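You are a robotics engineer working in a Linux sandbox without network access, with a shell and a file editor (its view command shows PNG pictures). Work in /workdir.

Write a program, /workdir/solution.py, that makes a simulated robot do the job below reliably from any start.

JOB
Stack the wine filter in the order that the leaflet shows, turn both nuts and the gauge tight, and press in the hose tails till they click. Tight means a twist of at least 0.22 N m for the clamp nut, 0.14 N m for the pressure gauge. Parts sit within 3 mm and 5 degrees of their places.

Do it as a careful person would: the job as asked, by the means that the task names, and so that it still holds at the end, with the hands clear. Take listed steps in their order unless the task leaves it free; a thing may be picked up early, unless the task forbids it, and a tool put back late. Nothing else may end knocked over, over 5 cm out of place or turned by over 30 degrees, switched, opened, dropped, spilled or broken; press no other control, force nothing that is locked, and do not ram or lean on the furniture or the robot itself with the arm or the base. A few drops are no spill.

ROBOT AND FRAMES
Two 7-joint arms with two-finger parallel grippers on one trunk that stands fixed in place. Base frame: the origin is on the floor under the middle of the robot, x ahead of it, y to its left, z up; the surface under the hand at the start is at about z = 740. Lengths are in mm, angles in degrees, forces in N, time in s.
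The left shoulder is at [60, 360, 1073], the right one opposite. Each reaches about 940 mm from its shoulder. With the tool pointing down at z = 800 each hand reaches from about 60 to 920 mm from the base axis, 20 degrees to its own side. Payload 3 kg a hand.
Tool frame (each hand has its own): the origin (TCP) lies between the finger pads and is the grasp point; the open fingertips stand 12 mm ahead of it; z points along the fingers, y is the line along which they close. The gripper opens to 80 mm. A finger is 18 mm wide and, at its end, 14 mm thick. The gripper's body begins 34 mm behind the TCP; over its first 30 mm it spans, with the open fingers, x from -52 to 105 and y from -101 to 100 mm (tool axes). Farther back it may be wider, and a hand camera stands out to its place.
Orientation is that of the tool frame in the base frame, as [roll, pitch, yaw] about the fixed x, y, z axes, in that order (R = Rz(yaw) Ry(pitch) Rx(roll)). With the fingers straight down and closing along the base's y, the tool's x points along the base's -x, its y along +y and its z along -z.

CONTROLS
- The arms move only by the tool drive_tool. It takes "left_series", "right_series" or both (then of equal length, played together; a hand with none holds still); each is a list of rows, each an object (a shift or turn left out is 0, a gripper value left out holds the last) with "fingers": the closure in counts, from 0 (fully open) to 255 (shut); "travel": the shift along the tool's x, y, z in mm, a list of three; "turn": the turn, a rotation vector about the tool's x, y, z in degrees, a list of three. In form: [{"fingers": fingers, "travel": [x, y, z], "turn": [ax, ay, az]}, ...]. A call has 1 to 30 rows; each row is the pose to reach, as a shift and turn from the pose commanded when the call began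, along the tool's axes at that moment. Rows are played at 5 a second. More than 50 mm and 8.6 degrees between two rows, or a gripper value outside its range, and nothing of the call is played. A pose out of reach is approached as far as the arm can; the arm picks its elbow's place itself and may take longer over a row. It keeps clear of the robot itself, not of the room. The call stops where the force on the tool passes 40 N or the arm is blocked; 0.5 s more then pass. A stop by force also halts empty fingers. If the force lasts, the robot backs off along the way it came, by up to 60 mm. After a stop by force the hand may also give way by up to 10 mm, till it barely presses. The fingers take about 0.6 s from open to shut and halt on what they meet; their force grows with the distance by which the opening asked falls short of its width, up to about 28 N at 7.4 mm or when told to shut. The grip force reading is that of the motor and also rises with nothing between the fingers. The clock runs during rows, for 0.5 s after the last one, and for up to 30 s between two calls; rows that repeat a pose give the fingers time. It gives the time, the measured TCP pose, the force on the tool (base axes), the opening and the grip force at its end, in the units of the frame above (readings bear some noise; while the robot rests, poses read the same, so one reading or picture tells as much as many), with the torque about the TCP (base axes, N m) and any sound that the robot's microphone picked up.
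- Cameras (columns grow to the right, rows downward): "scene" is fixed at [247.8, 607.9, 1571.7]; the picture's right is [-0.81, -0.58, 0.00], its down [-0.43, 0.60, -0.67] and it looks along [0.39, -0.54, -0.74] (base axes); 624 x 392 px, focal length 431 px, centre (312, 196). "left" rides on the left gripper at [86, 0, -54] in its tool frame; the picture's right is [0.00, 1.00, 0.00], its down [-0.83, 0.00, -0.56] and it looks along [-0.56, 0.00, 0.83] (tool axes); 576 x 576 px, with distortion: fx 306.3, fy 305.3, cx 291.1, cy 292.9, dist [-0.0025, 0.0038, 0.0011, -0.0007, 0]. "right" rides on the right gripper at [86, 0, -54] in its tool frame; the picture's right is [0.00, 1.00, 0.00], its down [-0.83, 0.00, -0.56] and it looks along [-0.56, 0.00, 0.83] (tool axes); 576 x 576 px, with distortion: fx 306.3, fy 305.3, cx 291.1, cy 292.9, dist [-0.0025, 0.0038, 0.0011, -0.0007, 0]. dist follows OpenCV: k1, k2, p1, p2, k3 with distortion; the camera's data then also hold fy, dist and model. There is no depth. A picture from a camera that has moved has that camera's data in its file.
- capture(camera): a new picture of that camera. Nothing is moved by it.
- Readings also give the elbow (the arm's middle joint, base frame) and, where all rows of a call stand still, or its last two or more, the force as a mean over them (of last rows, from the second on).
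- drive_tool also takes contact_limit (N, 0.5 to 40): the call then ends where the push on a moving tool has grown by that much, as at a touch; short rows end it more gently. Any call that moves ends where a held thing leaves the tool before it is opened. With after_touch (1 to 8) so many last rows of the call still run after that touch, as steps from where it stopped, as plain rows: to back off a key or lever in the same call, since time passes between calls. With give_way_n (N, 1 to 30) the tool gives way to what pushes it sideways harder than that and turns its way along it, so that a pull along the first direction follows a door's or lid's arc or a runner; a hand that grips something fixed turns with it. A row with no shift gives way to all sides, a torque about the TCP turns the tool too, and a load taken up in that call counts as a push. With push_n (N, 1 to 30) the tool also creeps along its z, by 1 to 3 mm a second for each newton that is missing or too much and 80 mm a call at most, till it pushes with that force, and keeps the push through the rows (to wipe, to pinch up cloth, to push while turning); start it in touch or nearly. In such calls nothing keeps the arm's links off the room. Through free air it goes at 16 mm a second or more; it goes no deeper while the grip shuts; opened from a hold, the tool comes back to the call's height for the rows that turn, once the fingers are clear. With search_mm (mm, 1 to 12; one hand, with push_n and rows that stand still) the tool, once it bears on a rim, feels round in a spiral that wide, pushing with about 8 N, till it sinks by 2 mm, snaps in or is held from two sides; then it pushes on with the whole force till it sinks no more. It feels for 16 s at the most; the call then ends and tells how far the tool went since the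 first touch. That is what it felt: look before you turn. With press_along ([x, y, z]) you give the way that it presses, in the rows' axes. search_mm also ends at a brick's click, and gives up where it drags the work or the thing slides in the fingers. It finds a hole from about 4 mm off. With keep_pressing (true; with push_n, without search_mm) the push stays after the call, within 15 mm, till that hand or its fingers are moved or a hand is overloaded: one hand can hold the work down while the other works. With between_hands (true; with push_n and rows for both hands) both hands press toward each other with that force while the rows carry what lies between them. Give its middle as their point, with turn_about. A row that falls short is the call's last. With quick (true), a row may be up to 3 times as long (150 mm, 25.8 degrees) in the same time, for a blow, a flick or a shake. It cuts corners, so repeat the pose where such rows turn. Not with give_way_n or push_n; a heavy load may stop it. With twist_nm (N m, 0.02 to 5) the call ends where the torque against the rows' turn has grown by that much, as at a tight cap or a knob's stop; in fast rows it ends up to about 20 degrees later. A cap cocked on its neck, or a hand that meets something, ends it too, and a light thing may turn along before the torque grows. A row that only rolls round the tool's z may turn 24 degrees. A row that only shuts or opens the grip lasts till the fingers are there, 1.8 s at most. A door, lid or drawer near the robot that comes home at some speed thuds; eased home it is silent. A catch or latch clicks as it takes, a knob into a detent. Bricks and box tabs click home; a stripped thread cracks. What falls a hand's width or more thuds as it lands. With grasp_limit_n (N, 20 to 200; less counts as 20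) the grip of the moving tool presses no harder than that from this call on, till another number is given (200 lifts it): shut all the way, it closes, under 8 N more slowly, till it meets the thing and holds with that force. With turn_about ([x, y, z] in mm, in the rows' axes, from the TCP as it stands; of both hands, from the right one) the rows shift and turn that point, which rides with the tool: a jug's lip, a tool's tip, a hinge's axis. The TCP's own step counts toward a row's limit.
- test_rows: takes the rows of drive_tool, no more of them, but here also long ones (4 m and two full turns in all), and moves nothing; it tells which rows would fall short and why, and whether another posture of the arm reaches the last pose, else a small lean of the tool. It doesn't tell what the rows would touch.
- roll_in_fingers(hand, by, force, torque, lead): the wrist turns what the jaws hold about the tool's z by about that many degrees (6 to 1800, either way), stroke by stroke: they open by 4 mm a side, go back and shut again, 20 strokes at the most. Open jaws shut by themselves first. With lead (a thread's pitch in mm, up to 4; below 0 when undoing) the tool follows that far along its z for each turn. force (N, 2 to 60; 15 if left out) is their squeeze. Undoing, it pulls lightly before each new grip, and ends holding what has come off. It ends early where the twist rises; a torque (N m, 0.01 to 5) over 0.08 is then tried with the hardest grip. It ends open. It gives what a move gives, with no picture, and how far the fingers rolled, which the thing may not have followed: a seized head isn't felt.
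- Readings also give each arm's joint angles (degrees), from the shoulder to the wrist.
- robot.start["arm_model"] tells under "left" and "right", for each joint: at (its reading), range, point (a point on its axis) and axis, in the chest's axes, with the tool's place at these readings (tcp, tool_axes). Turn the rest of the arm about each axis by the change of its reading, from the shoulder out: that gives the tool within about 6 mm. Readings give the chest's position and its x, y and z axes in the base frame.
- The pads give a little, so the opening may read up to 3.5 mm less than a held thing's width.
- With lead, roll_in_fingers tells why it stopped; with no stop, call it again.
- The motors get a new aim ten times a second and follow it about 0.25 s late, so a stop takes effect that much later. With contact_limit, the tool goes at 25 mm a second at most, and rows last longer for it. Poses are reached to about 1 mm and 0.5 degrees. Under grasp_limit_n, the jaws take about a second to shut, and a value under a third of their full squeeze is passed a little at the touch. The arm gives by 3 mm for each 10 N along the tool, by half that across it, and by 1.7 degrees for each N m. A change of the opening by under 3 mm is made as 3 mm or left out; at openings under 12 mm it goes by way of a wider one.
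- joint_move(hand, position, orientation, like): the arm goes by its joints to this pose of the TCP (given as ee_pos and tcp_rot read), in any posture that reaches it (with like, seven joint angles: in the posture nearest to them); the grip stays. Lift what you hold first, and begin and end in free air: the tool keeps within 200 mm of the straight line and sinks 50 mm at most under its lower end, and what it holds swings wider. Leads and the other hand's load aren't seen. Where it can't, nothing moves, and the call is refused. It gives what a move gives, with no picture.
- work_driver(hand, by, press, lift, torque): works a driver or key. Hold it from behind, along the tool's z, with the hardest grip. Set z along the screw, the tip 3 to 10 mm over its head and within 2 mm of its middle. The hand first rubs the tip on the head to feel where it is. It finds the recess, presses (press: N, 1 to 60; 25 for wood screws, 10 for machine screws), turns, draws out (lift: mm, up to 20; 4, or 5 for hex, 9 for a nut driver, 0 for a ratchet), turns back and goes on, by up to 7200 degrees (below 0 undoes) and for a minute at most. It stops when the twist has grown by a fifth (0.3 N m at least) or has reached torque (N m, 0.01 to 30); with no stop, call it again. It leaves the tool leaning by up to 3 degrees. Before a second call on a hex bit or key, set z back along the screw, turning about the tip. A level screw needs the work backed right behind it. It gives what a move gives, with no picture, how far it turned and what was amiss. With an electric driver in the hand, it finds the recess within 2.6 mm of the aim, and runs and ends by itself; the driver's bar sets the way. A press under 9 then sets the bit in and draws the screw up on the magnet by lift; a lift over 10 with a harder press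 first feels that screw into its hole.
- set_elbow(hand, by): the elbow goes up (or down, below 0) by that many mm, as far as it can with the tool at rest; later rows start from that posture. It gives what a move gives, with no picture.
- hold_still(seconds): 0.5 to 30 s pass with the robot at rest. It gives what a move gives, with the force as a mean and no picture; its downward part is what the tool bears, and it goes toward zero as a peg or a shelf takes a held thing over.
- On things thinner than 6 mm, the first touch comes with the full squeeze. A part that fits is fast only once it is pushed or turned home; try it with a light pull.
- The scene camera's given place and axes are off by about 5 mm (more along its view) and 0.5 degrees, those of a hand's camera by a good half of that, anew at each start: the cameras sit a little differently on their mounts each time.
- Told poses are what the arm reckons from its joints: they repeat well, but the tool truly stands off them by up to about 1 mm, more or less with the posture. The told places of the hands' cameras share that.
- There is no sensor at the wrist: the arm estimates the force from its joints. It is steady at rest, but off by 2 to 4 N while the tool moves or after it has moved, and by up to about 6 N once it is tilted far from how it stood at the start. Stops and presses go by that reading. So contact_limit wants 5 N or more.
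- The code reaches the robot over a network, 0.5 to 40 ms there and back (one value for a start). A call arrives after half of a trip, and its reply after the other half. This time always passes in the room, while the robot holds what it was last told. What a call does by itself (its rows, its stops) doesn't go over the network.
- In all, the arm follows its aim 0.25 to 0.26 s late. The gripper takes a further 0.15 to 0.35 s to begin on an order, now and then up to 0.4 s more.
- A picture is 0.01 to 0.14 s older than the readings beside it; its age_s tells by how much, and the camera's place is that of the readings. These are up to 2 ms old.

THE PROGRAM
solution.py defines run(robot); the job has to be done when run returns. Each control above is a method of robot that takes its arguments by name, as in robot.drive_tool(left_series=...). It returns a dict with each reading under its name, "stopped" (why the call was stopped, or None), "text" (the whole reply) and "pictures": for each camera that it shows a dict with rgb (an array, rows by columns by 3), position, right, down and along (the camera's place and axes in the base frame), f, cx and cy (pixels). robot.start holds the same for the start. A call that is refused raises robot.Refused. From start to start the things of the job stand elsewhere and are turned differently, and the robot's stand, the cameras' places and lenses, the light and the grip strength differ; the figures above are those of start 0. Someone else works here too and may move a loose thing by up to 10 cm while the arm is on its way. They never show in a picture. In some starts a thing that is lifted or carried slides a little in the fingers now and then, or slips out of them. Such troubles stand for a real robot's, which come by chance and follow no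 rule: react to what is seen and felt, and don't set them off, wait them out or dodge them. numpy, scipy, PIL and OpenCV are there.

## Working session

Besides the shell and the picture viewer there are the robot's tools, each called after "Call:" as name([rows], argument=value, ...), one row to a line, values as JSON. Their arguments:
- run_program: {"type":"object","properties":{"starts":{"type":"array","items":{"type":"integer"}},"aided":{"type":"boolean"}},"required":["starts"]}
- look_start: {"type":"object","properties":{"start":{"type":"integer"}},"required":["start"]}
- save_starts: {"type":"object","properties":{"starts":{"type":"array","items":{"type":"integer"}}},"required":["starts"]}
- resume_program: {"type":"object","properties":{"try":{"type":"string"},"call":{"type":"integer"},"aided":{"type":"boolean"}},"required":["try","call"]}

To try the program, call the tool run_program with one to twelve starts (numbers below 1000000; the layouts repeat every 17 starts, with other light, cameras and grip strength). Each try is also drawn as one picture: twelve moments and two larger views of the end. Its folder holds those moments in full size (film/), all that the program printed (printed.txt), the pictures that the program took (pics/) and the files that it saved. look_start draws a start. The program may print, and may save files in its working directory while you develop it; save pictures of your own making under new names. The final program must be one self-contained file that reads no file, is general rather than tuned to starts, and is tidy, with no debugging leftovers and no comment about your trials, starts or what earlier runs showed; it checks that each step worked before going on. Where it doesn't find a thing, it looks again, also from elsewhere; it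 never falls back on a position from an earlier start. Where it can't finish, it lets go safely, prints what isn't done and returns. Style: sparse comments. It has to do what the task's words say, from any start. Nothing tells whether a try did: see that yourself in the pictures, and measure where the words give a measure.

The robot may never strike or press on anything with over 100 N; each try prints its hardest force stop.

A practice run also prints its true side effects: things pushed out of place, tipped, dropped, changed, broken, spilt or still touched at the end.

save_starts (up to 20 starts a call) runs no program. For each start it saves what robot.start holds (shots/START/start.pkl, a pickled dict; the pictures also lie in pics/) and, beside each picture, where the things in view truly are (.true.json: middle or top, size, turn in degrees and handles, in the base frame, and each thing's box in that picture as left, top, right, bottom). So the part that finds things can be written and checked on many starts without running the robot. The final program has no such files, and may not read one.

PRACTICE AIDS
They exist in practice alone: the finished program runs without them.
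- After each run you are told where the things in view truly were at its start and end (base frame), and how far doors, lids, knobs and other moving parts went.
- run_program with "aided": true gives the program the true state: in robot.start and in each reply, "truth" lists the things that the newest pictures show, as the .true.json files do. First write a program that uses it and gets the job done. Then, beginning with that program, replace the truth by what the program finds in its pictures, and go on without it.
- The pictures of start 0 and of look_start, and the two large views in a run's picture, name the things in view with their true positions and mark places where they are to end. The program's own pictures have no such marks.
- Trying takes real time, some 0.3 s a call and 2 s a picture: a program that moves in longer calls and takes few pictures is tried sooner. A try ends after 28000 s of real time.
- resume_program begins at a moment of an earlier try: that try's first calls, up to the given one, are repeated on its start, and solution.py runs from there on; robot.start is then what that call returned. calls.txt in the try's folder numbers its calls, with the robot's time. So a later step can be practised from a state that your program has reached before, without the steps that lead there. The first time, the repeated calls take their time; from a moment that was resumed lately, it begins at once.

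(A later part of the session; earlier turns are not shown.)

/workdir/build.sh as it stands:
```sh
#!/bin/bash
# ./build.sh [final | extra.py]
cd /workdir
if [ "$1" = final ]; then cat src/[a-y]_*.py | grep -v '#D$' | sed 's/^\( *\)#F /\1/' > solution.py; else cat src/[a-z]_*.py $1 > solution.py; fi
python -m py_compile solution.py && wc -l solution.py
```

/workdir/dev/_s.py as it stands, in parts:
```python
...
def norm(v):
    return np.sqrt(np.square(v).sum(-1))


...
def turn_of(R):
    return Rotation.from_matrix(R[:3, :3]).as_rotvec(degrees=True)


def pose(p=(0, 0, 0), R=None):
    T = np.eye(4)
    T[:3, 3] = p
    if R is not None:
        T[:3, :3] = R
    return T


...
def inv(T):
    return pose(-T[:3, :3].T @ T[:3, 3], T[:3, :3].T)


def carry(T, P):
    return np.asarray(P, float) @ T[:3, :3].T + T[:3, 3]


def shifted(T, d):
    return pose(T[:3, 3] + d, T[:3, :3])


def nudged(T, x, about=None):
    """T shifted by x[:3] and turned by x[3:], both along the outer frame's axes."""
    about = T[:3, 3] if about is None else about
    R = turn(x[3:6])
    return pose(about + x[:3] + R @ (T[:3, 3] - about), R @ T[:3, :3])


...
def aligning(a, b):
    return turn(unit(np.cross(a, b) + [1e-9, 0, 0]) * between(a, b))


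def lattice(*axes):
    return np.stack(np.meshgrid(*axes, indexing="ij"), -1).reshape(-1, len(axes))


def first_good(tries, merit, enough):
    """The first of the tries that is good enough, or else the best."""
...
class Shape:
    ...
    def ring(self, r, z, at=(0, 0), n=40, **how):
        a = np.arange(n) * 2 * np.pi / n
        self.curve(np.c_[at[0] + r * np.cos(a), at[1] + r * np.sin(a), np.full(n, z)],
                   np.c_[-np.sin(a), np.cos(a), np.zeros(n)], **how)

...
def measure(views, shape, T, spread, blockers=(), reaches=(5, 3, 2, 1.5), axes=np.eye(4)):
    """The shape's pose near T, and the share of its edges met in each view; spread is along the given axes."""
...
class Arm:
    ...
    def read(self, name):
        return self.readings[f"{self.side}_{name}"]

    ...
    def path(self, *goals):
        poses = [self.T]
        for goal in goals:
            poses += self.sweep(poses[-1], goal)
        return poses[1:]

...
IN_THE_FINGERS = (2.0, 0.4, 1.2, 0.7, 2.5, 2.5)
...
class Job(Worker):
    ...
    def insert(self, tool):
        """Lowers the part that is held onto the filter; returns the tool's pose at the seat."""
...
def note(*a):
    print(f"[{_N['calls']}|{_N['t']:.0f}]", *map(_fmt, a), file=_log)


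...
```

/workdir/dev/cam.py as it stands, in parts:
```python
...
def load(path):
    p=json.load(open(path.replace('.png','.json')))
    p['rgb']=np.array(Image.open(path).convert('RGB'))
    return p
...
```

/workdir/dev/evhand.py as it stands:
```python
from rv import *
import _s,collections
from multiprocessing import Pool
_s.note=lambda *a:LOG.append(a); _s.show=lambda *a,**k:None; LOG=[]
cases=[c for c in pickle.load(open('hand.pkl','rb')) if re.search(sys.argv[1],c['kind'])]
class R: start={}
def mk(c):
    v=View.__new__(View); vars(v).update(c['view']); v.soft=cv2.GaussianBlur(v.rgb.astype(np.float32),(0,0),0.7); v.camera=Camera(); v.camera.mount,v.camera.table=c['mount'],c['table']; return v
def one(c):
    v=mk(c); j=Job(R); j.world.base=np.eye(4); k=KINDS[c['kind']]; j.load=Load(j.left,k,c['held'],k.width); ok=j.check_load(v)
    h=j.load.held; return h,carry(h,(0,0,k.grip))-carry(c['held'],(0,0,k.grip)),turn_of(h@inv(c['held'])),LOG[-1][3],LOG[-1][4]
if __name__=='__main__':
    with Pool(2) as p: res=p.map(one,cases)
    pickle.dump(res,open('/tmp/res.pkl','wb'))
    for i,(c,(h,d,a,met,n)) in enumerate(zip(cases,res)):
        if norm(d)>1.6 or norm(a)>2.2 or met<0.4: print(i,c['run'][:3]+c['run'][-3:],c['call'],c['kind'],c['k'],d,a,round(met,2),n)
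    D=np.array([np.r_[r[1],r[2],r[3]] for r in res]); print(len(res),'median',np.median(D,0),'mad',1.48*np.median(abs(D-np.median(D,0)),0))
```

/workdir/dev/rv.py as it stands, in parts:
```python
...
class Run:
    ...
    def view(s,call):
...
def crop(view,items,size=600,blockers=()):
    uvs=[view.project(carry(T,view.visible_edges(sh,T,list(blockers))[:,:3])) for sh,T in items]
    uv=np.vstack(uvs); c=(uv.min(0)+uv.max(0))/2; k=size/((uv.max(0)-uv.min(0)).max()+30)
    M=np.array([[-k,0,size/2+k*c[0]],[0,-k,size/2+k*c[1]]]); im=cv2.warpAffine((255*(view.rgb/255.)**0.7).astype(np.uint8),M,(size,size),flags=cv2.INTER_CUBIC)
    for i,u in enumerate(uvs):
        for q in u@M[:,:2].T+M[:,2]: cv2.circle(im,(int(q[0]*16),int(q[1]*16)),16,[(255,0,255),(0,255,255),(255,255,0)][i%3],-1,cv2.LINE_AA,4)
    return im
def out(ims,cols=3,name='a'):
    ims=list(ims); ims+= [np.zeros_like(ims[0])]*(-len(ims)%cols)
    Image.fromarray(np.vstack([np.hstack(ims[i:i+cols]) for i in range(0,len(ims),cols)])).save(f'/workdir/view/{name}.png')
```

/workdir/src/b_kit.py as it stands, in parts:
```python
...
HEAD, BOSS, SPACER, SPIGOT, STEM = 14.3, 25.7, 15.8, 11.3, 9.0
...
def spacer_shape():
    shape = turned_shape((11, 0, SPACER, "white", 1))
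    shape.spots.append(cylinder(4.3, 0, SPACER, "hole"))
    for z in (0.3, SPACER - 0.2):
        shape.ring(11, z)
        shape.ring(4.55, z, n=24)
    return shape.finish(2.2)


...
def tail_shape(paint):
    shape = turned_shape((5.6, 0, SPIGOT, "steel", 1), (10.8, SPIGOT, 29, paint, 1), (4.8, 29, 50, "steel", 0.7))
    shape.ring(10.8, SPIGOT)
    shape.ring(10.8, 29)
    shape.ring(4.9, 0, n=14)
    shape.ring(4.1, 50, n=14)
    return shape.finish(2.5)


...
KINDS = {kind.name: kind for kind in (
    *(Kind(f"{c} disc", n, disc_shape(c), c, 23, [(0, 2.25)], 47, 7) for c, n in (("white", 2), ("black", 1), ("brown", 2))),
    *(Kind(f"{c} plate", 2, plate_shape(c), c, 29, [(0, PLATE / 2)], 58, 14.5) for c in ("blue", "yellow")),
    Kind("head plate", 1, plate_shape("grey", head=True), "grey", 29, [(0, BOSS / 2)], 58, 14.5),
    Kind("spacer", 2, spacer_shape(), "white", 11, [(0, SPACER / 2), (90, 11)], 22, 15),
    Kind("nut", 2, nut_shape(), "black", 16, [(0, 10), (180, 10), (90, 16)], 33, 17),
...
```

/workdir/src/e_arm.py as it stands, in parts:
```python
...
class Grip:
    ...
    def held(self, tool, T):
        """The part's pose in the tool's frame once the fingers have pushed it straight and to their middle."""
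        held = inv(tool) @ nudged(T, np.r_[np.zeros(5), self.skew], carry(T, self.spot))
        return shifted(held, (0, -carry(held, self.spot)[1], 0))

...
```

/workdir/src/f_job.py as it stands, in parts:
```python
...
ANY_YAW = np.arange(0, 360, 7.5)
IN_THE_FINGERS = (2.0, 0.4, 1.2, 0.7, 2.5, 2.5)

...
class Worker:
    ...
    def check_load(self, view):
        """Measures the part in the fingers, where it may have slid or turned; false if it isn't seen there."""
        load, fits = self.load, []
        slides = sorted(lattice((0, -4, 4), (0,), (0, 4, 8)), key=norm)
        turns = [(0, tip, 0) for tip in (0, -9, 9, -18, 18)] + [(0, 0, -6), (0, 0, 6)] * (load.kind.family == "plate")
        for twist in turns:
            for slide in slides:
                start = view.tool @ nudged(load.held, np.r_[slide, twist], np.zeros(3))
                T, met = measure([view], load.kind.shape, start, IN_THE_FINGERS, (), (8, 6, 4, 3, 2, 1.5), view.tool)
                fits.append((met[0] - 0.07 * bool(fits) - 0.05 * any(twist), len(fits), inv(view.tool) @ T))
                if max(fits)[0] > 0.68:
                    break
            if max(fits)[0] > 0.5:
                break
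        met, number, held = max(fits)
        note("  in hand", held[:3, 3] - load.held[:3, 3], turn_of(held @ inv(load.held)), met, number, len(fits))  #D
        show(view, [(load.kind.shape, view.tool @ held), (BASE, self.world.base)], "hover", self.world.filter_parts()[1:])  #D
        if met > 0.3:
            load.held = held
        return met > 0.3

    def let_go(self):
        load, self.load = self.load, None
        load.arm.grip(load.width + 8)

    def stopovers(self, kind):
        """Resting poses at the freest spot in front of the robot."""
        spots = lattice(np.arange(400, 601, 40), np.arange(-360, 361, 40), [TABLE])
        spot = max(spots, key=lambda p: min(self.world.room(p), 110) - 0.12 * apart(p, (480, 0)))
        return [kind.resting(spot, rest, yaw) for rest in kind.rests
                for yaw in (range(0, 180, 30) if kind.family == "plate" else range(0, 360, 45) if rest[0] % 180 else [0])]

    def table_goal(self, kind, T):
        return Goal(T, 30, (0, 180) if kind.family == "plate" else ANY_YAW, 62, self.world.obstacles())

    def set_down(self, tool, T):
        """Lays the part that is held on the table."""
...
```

```bash
cd /workdir; python - <<'E'
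p='src/b_kit.py'; s=open(p).read()
s=s.replace('''    shape.ring(10.8, SPIGOT)
    shape.ring(10.8, 29)
    shape.ring(4.9, 0, n=14)
    shape.ring(4.1, 50, n=14)
''','''    shape.ring(10.8, SPIGOT + 0.4, weight=0.7)
    shape.ring(10.8, 28.5)
    shape.ring(4.9, 0, n=14)
    shape.ring(4.25, 50, n=28)
    for z in (29, 36, 43):
        shape.ring(5.45, z, n=20, weight=0.45)
''')
s=s.replace("for z in (0.3, SPACER - 0.2):","for z in (0.65, SPACER - 0.2):")
open(p,'w').write(s)
E
cd dev; cat > /tmp/c2.py <<'E'
import sys; sys.path.insert(0,'/workdir/dev')
from evhand import *
def both(c):
    v=mk(c); k=KINDS[c['kind']]; o=[]
    for sl in sorted(lattice((0,-4,4),(0,),(0,4,8)),key=norm):
        T,met=measure([v],k.shape,v.tool@shifted(c['held'],sl),IN_THE_FINGERS,(),(8,6,4,3,2,1.5),v.tool); h=inv(v.tool)@T
        o.append((met[0],carry(h,(0,0,k.grip))-carry(c['held'],(0,0,k.grip)),turn_of(h@inv(c['held']))))
    return o
with Pool(2) as p: res=p.map(both,cases)
for i,(c,o) in enumerate(zip(cases,res)):
    b=max(o,key=lambda x:x[0])
    if b[0]>o[0][0]+0.02 and norm(b[1]-o[0][1])>1 or norm(o[0][1])>1.8: print(i,c['run'][-3:],c['call'],c['kind'],c['k'],f"{o[0][0]:.2f}",o[0][1].round(1),o[0][2].round(1),f"best {b[0]:.2f}",b[1].round(1),b[2].round(1))
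D=np.array([np.r_[o[0][1],o[0][2],o[0][0]] for o in res]); print(len(res),'median',np.median(D,0),'mad',1.48*np.median(abs(D-np.median(D,0)),0))
E
for k in tail spacer 'disc|nut|gauge'; do python /tmp/c2.py $k; done
```

```text
2 123 422 red tail 0 0.41 [-0.2 -0.1  0.1] [-0.  -0.5 -0.2] best 0.47 [-1.  -0.2  0.8] [0.  1.8 1. ]
3 123 424 red tail 1 0.41 [-0.3 -0.1  0.4] [-0.   0.5 -0.4] best 0.44 [-3.  -0.1  2.8] [ 0.  -3.9 -0.7]
14 130 487 green tail 0 0.19 [-0.6  0.1  0.5] [-0.1  2.   0. ] best 0.22 [-4.5 -0.   3.1] [-0.  1.  1.]
20 134 518 green tail 1 0.55 [-0.5  0.  -1.8] [-0.  -3.  -0.4] best 0.55 [-0.5  0.  -1.8] [-0.  -3.  -0.4]
25 156 509 red tail 1 0.61 [-0.3 -0.2 -0.5] [ 0.1 -1.   1.4] best 0.66 [-1.8  0.1  0.9] [ 0.  -0.8  0.5]
26 158 486 red tail 0 0.55 [ 2.   0.1 -1.1] [-0.1  3.6  0.8] best 0.58 [-2.7  0.   1.1] [-0.   0.4  0.1]
27 158 488 red tail 1 0.57 [ 2.4  0.2 -1.4] [-0.   3.4  0.5] best 0.59 [ 2.5  0.2 -1.5] [-0.   3.4  0.6]
30 162 511 red tail 0 0.08 [1.  0.  0.4] [-0.  -0.4  0.4] best 0.12 [ 1.  -0.1  8.6] [-0.   0.4 -0. ]
36 median [-0.44  0.05  0.06  0.   -0.33  0.11  0.65] mad [0.32 0.14 0.37 0.02 0.48 0.55 0.07]
56 median [-0.08  0.07 -0.08  0.01 -0.67 -0.    0.66] mad [0.22 0.11 0.32 0.07 0.21 0.01 0.08]
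42 125 356 nut 0 0.17 [-1.1  0.1 -0.5] [0.  0.3 0. ] best 0.72 [ 0.3 -0.   4.9] [-0.1  0.5  0. ]
43 125 358 nut 1 0.18 [-0.9  0.  -0.6] [ 0.  -0.2 -0. ] best 0.74 [0.2 0.  5. ] [-0.1  0.4  0. ]
51 126 100 white disc 1 0.53 [-0.7  0.1 -0.4] [ 0.2  0.2 -0. ] best 0.57 [-2.2 -0.3  0.6] [ 0. -1.  0.]
97 130 52 white disc 0 0.31 [ 0.2 -0.1 -0.3] [-0.1 -0.8 -0. ] best 0.62 [-0.3  0.   5.1] [-0.1  0.5  0. ]
98 130 54 white disc 1 0.38 [ 0.8  0.  -0.2] [ 0.1 -2.2  0. ] best 0.61 [-0.3  0.   5.4] [ 0.1 -0.3  0. ]
157 135 51 white disc 0 0.53 [0.  0.2 2.1] [-0.1  1.4  0. ] best 0.59 [-1.4  0.   3.7] [-0.2 -0.8 -0. ]
158 135 53 white disc 1 0.65 [-0.5  0.   2.8] [-0.1  0.6  0. ] best 0.74 [-1.7  0.1  4. ] [-0.1 -1.  -0. ]
169 135 371 nut 0 0.59 [-1.   0.1  0.9] [0.  0.1 0.5] best 0.66 [-1.9  0.1  1.5] [0.  0.1 0.4]
233 median [-0.43  0.06 -0.11 -0.    0.06  0.    0.68] mad [0.44 0.1  0.32 0.28 0.43 0.01 0.06]
```

```bash
cd /workdir; python - <<'E'
p='src/f_job.py'; s=open(p).read()
a=s.index('        load, fits = self.load, []\n'); b=s.index('        note("  in hand"')
s=s[:a]+'''        load = self.load

        def fit(change, spread=(2, 0.4, 1.2, 0.7, 2.5, 2.5), reaches=(8, 6, 4, 3, 2, 1.5)):
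            T, met = measure([view], load.kind.shape, view.tool @ nudged(load.held, change, np.zeros(3)), spread, (), reaches, view.tool)
            return met[0], inv(view.tool) @ T

        met, held = fit(np.zeros(6), (1, 0.4, 0.8, 0.5, 1.2, 1.5), (4, 3, 2, 1.5))
        number = met  #D
        if met < 0.7:
            turns = [(0, 0, 0)] + [(0, 0, yaw) for yaw in (-5, 5)] * (load.kind.family == "plate")
            turns += [(0, tip, 0) for tip in (-9, 9, -18, 18)] * (met < 0.4)
            moved = first_good((fit(np.r_[slide, twist]) for twist in turns for slide in SLIDES), lambda fit: fit[0], 0.72)
            met, held = moved if moved[0] > met + 0.09 else (met, held)
'''+s[b:]
s=s.replace("met, number, len(fits))  #D","met, number)  #D")
s=s.replace("IN_THE_FINGERS = (2.0, 0.4, 1.2, 0.7, 2.5, 2.5)","SLIDES = sorted(lattice((0, -4, 4), [0], (0, 4, 8)), key=norm)")
s=s.replace("* (met < 0.4)","* int(met < 0.4)")
open(p,'w').write(s)
p='src/e_arm.py'; s=open(p).read()
s=s.replace('''        held = inv(tool) @ nudged(T, np.r_[np.zeros(5), self.skew], carry(T, self.spot))
        return shifted(held, (0, -carry(held, self.spot)[1], 0))''','''        held = inv(tool) @ T
        axis = held[:3, 2]
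        straight = aligning(axis, axis * ((1, 0, 1) if abs(axis[1]) < 0.7 else (0, 1, 0))) @ held[:3, :3]
        return pose(carry(held, self.spot) * (1, 0, 1) - straight @ self.spot, straight)''')
open(p,'w').write(s)
E
cd dev; for k in 'tail' 'spacer|disc|nut|gauge' plate; do python evhand.py $k | cut -c1-120; done; python /tmp/c.py 2>/dev/null; cat > /tmp/c.py <<'E'
import sys; sys.path.insert(0,'/workdir/dev')
from evhand import *
res=pickle.load(open('/tmp/res.pkl','rb')); ims=[]; idx=list(map(int,sys.argv[2].split(',')))
for i in idx:
    c=cases[i]; v=mk(c); sh=KINDS[c['kind']].shape; ims.append(crop(v,[(sh,v.tool@res[i][0]),(sh,v.tool@c['held'])],620))
out(ims,3)
E
python /tmp/c.py plate 134,98,128
```

```text
14 023130 487 green tail 0 [0. 0. 0.] [0. 0. 0.] 0.27 0.1680286671968472
30 025162 511 red tail 0 [0. 0. 0.] [0. 0. 0.] 0.09 0.08997986807900386
36 median [-0.34  0.05 -0.01  0.   -0.17  0.04  0.65] mad [0.23 0.11 0.19 0.02 0.29 0.37 0.07]
54 023125 356 nut 0 [ 0.31 -0.01  4.91] [-0.12  0.54  0.01] 0.72 0.119487059772842
55 023125 358 nut 1 [0.19 0.01 5.02] [-0.1   0.44  0.01] 0.74 0.13398157724898924
104 023129 92 white disc 1 [-0.2   0.19 -0.34] [ 0.07  0.13 -0.  ] 0.36 0.36395505828920216
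121 023130 52 white disc 0 [-0.31  0.04  5.09] [-0.09  0.5   0.01] 0.62 0.30602448523889497
122 023130 54 white disc 1 [-0.32  0.02  5.41] [ 0.07 -0.3   0.  ] 0.61 0.24886129946392826
195 023135 51 white disc 0 [-1.41  0.04  3.75] [-0.21 -0.76 -0.02] 0.59 0.32737437435062106
196 023135 53 white disc 1 [-1.27  0.08  3.65] [-0.13 -0.69 -0.01] 0.73 0.3860568217355538
211 023135 371 nut 0 [-1.85  0.05  1.53] [0.04 0.11 0.35] 0.66 0.5330131418207813
212 023135 373 nut 1 [-1.78  0.    1.46] [0.02 0.08 0.23] 0.64 0.5260158219128348
289 median [-0.28  0.06 -0.12 -0.01  0.02 -0.    0.67] mad [0.33 0.1  0.22 0.14 0.43 0.   0.07]
36 023126 261 head plate 0 [-0.16  0.12  0.36] [-0.14 -0.04 -3.18] 0.62 0.4410920096693955
37 023126 263 head plate 1 [-0.14  0.09  0.31] [-0.16 -0.1  -3.2 ] 0.57 0.31593644876746163
42 023127 236 yellow plate 0 [-1.26  0.13  1.69] [-0.25 -0.43 -2.28] 0.75 0.3455413704625159
43 023127 238 yellow plate 1 [-1.28  0.12  1.7 ] [-0.24 -0.41 -2.29] 0.73 0.5308496036162027
98 023134 316 head plate 0 [-0.56  0.03  0.75] [-0.24  0.25  3.92] 0.62 0.38632875641173825
99 023134 318 head plate 1 [-0.48  0.03  0.66] [-0.21  0.24  3.94] 0.62 0.2889407444083964
106 023135 228 yellow plate 0 [0.1  0.18 2.03] [ 0.22 -0.03 -2.34] 0.75 0.1770825486387695
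107 023135 230 yellow plate 1 [0.11 0.17 2.02] [ 0.18 -0.01 -2.34] 0.75 0.176067881574031
126 025162 94 blue plate 0 [0.25 0.   1.75] [ 0.22 -0.5  -1.81] 0.72 0.24894201536003052
127 025162 96 blue plate 1 [ 0.2  -0.02  1.77] [ 0.28 -0.49 -1.76] 0.69 0.32888906384866806
128 025162 148 yellow plate 0 [-0.18 -0.01  2.21] [-0.23 -0.42 -2.57] 0.77 0.12734565920208563
129 025162 150 yellow plate 1 [-0.21 -0.02  2.23] [-0.1  -0.44 -2.5 ] 0.75 0.14296048433812225
134 025162 311 head plate 0 [-0.44 -0.01  0.34] [-0.22 -0.04  6.93] 0.55 0.26364642240205416
135 025162 313 head plate 1 [-0.42 -0.02  0.36] [-0.24  0.02  6.91] 0.54 0.2545896431136684
144 median [-0.03  0.07  0.11  0.03 -0.29  0.1   0.72] mad [0.17 0.11 0.24 0.12 0.11 0.21 0.04]
```

View /workdir/view/a.png

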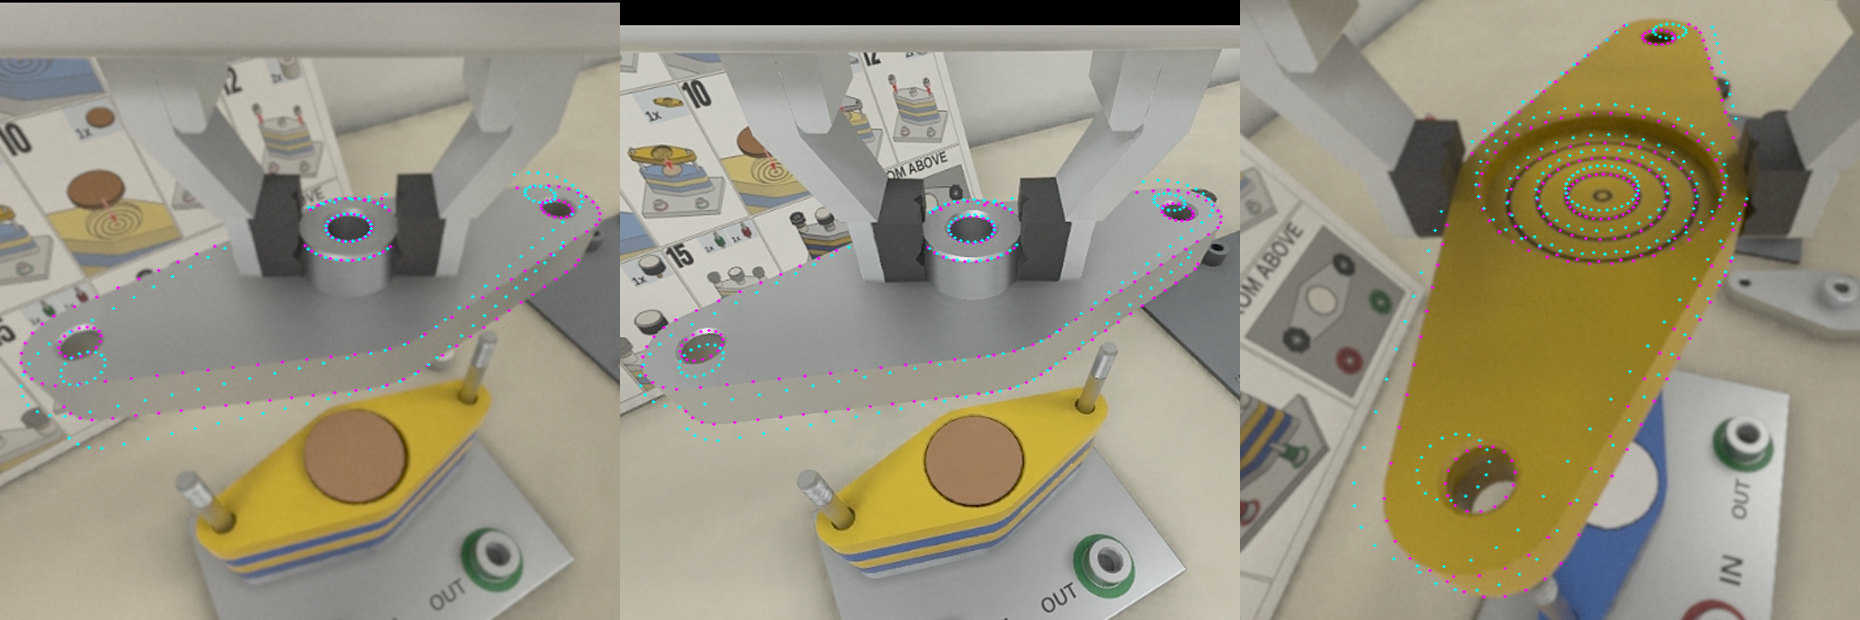

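```bash
cd /workdir && ./build.sh dev/x_fast.py && wc -l solution.py src/*.py && cat dev/x_fast.py && python -c "import solution"
```

```text
1936 solution.py
  1936 solution.py
   241 src/a_core.py
   183 src/b_kit.py
   222 src/c_see.py
   185 src/d_world.py
   343 src/e_arm.py
   664 src/f_job.py
    91 src/z_dev.py
  3865 total


def _no_screw(self, height):
    arm = self.over_seat(self.kind.grip + height, self.kind.width + 16)
    self.seat.T = shifted(self.seat.T, self.seat.rest * UP * (height > 1))
    return arm, True
Job.screw = _no_screw
```

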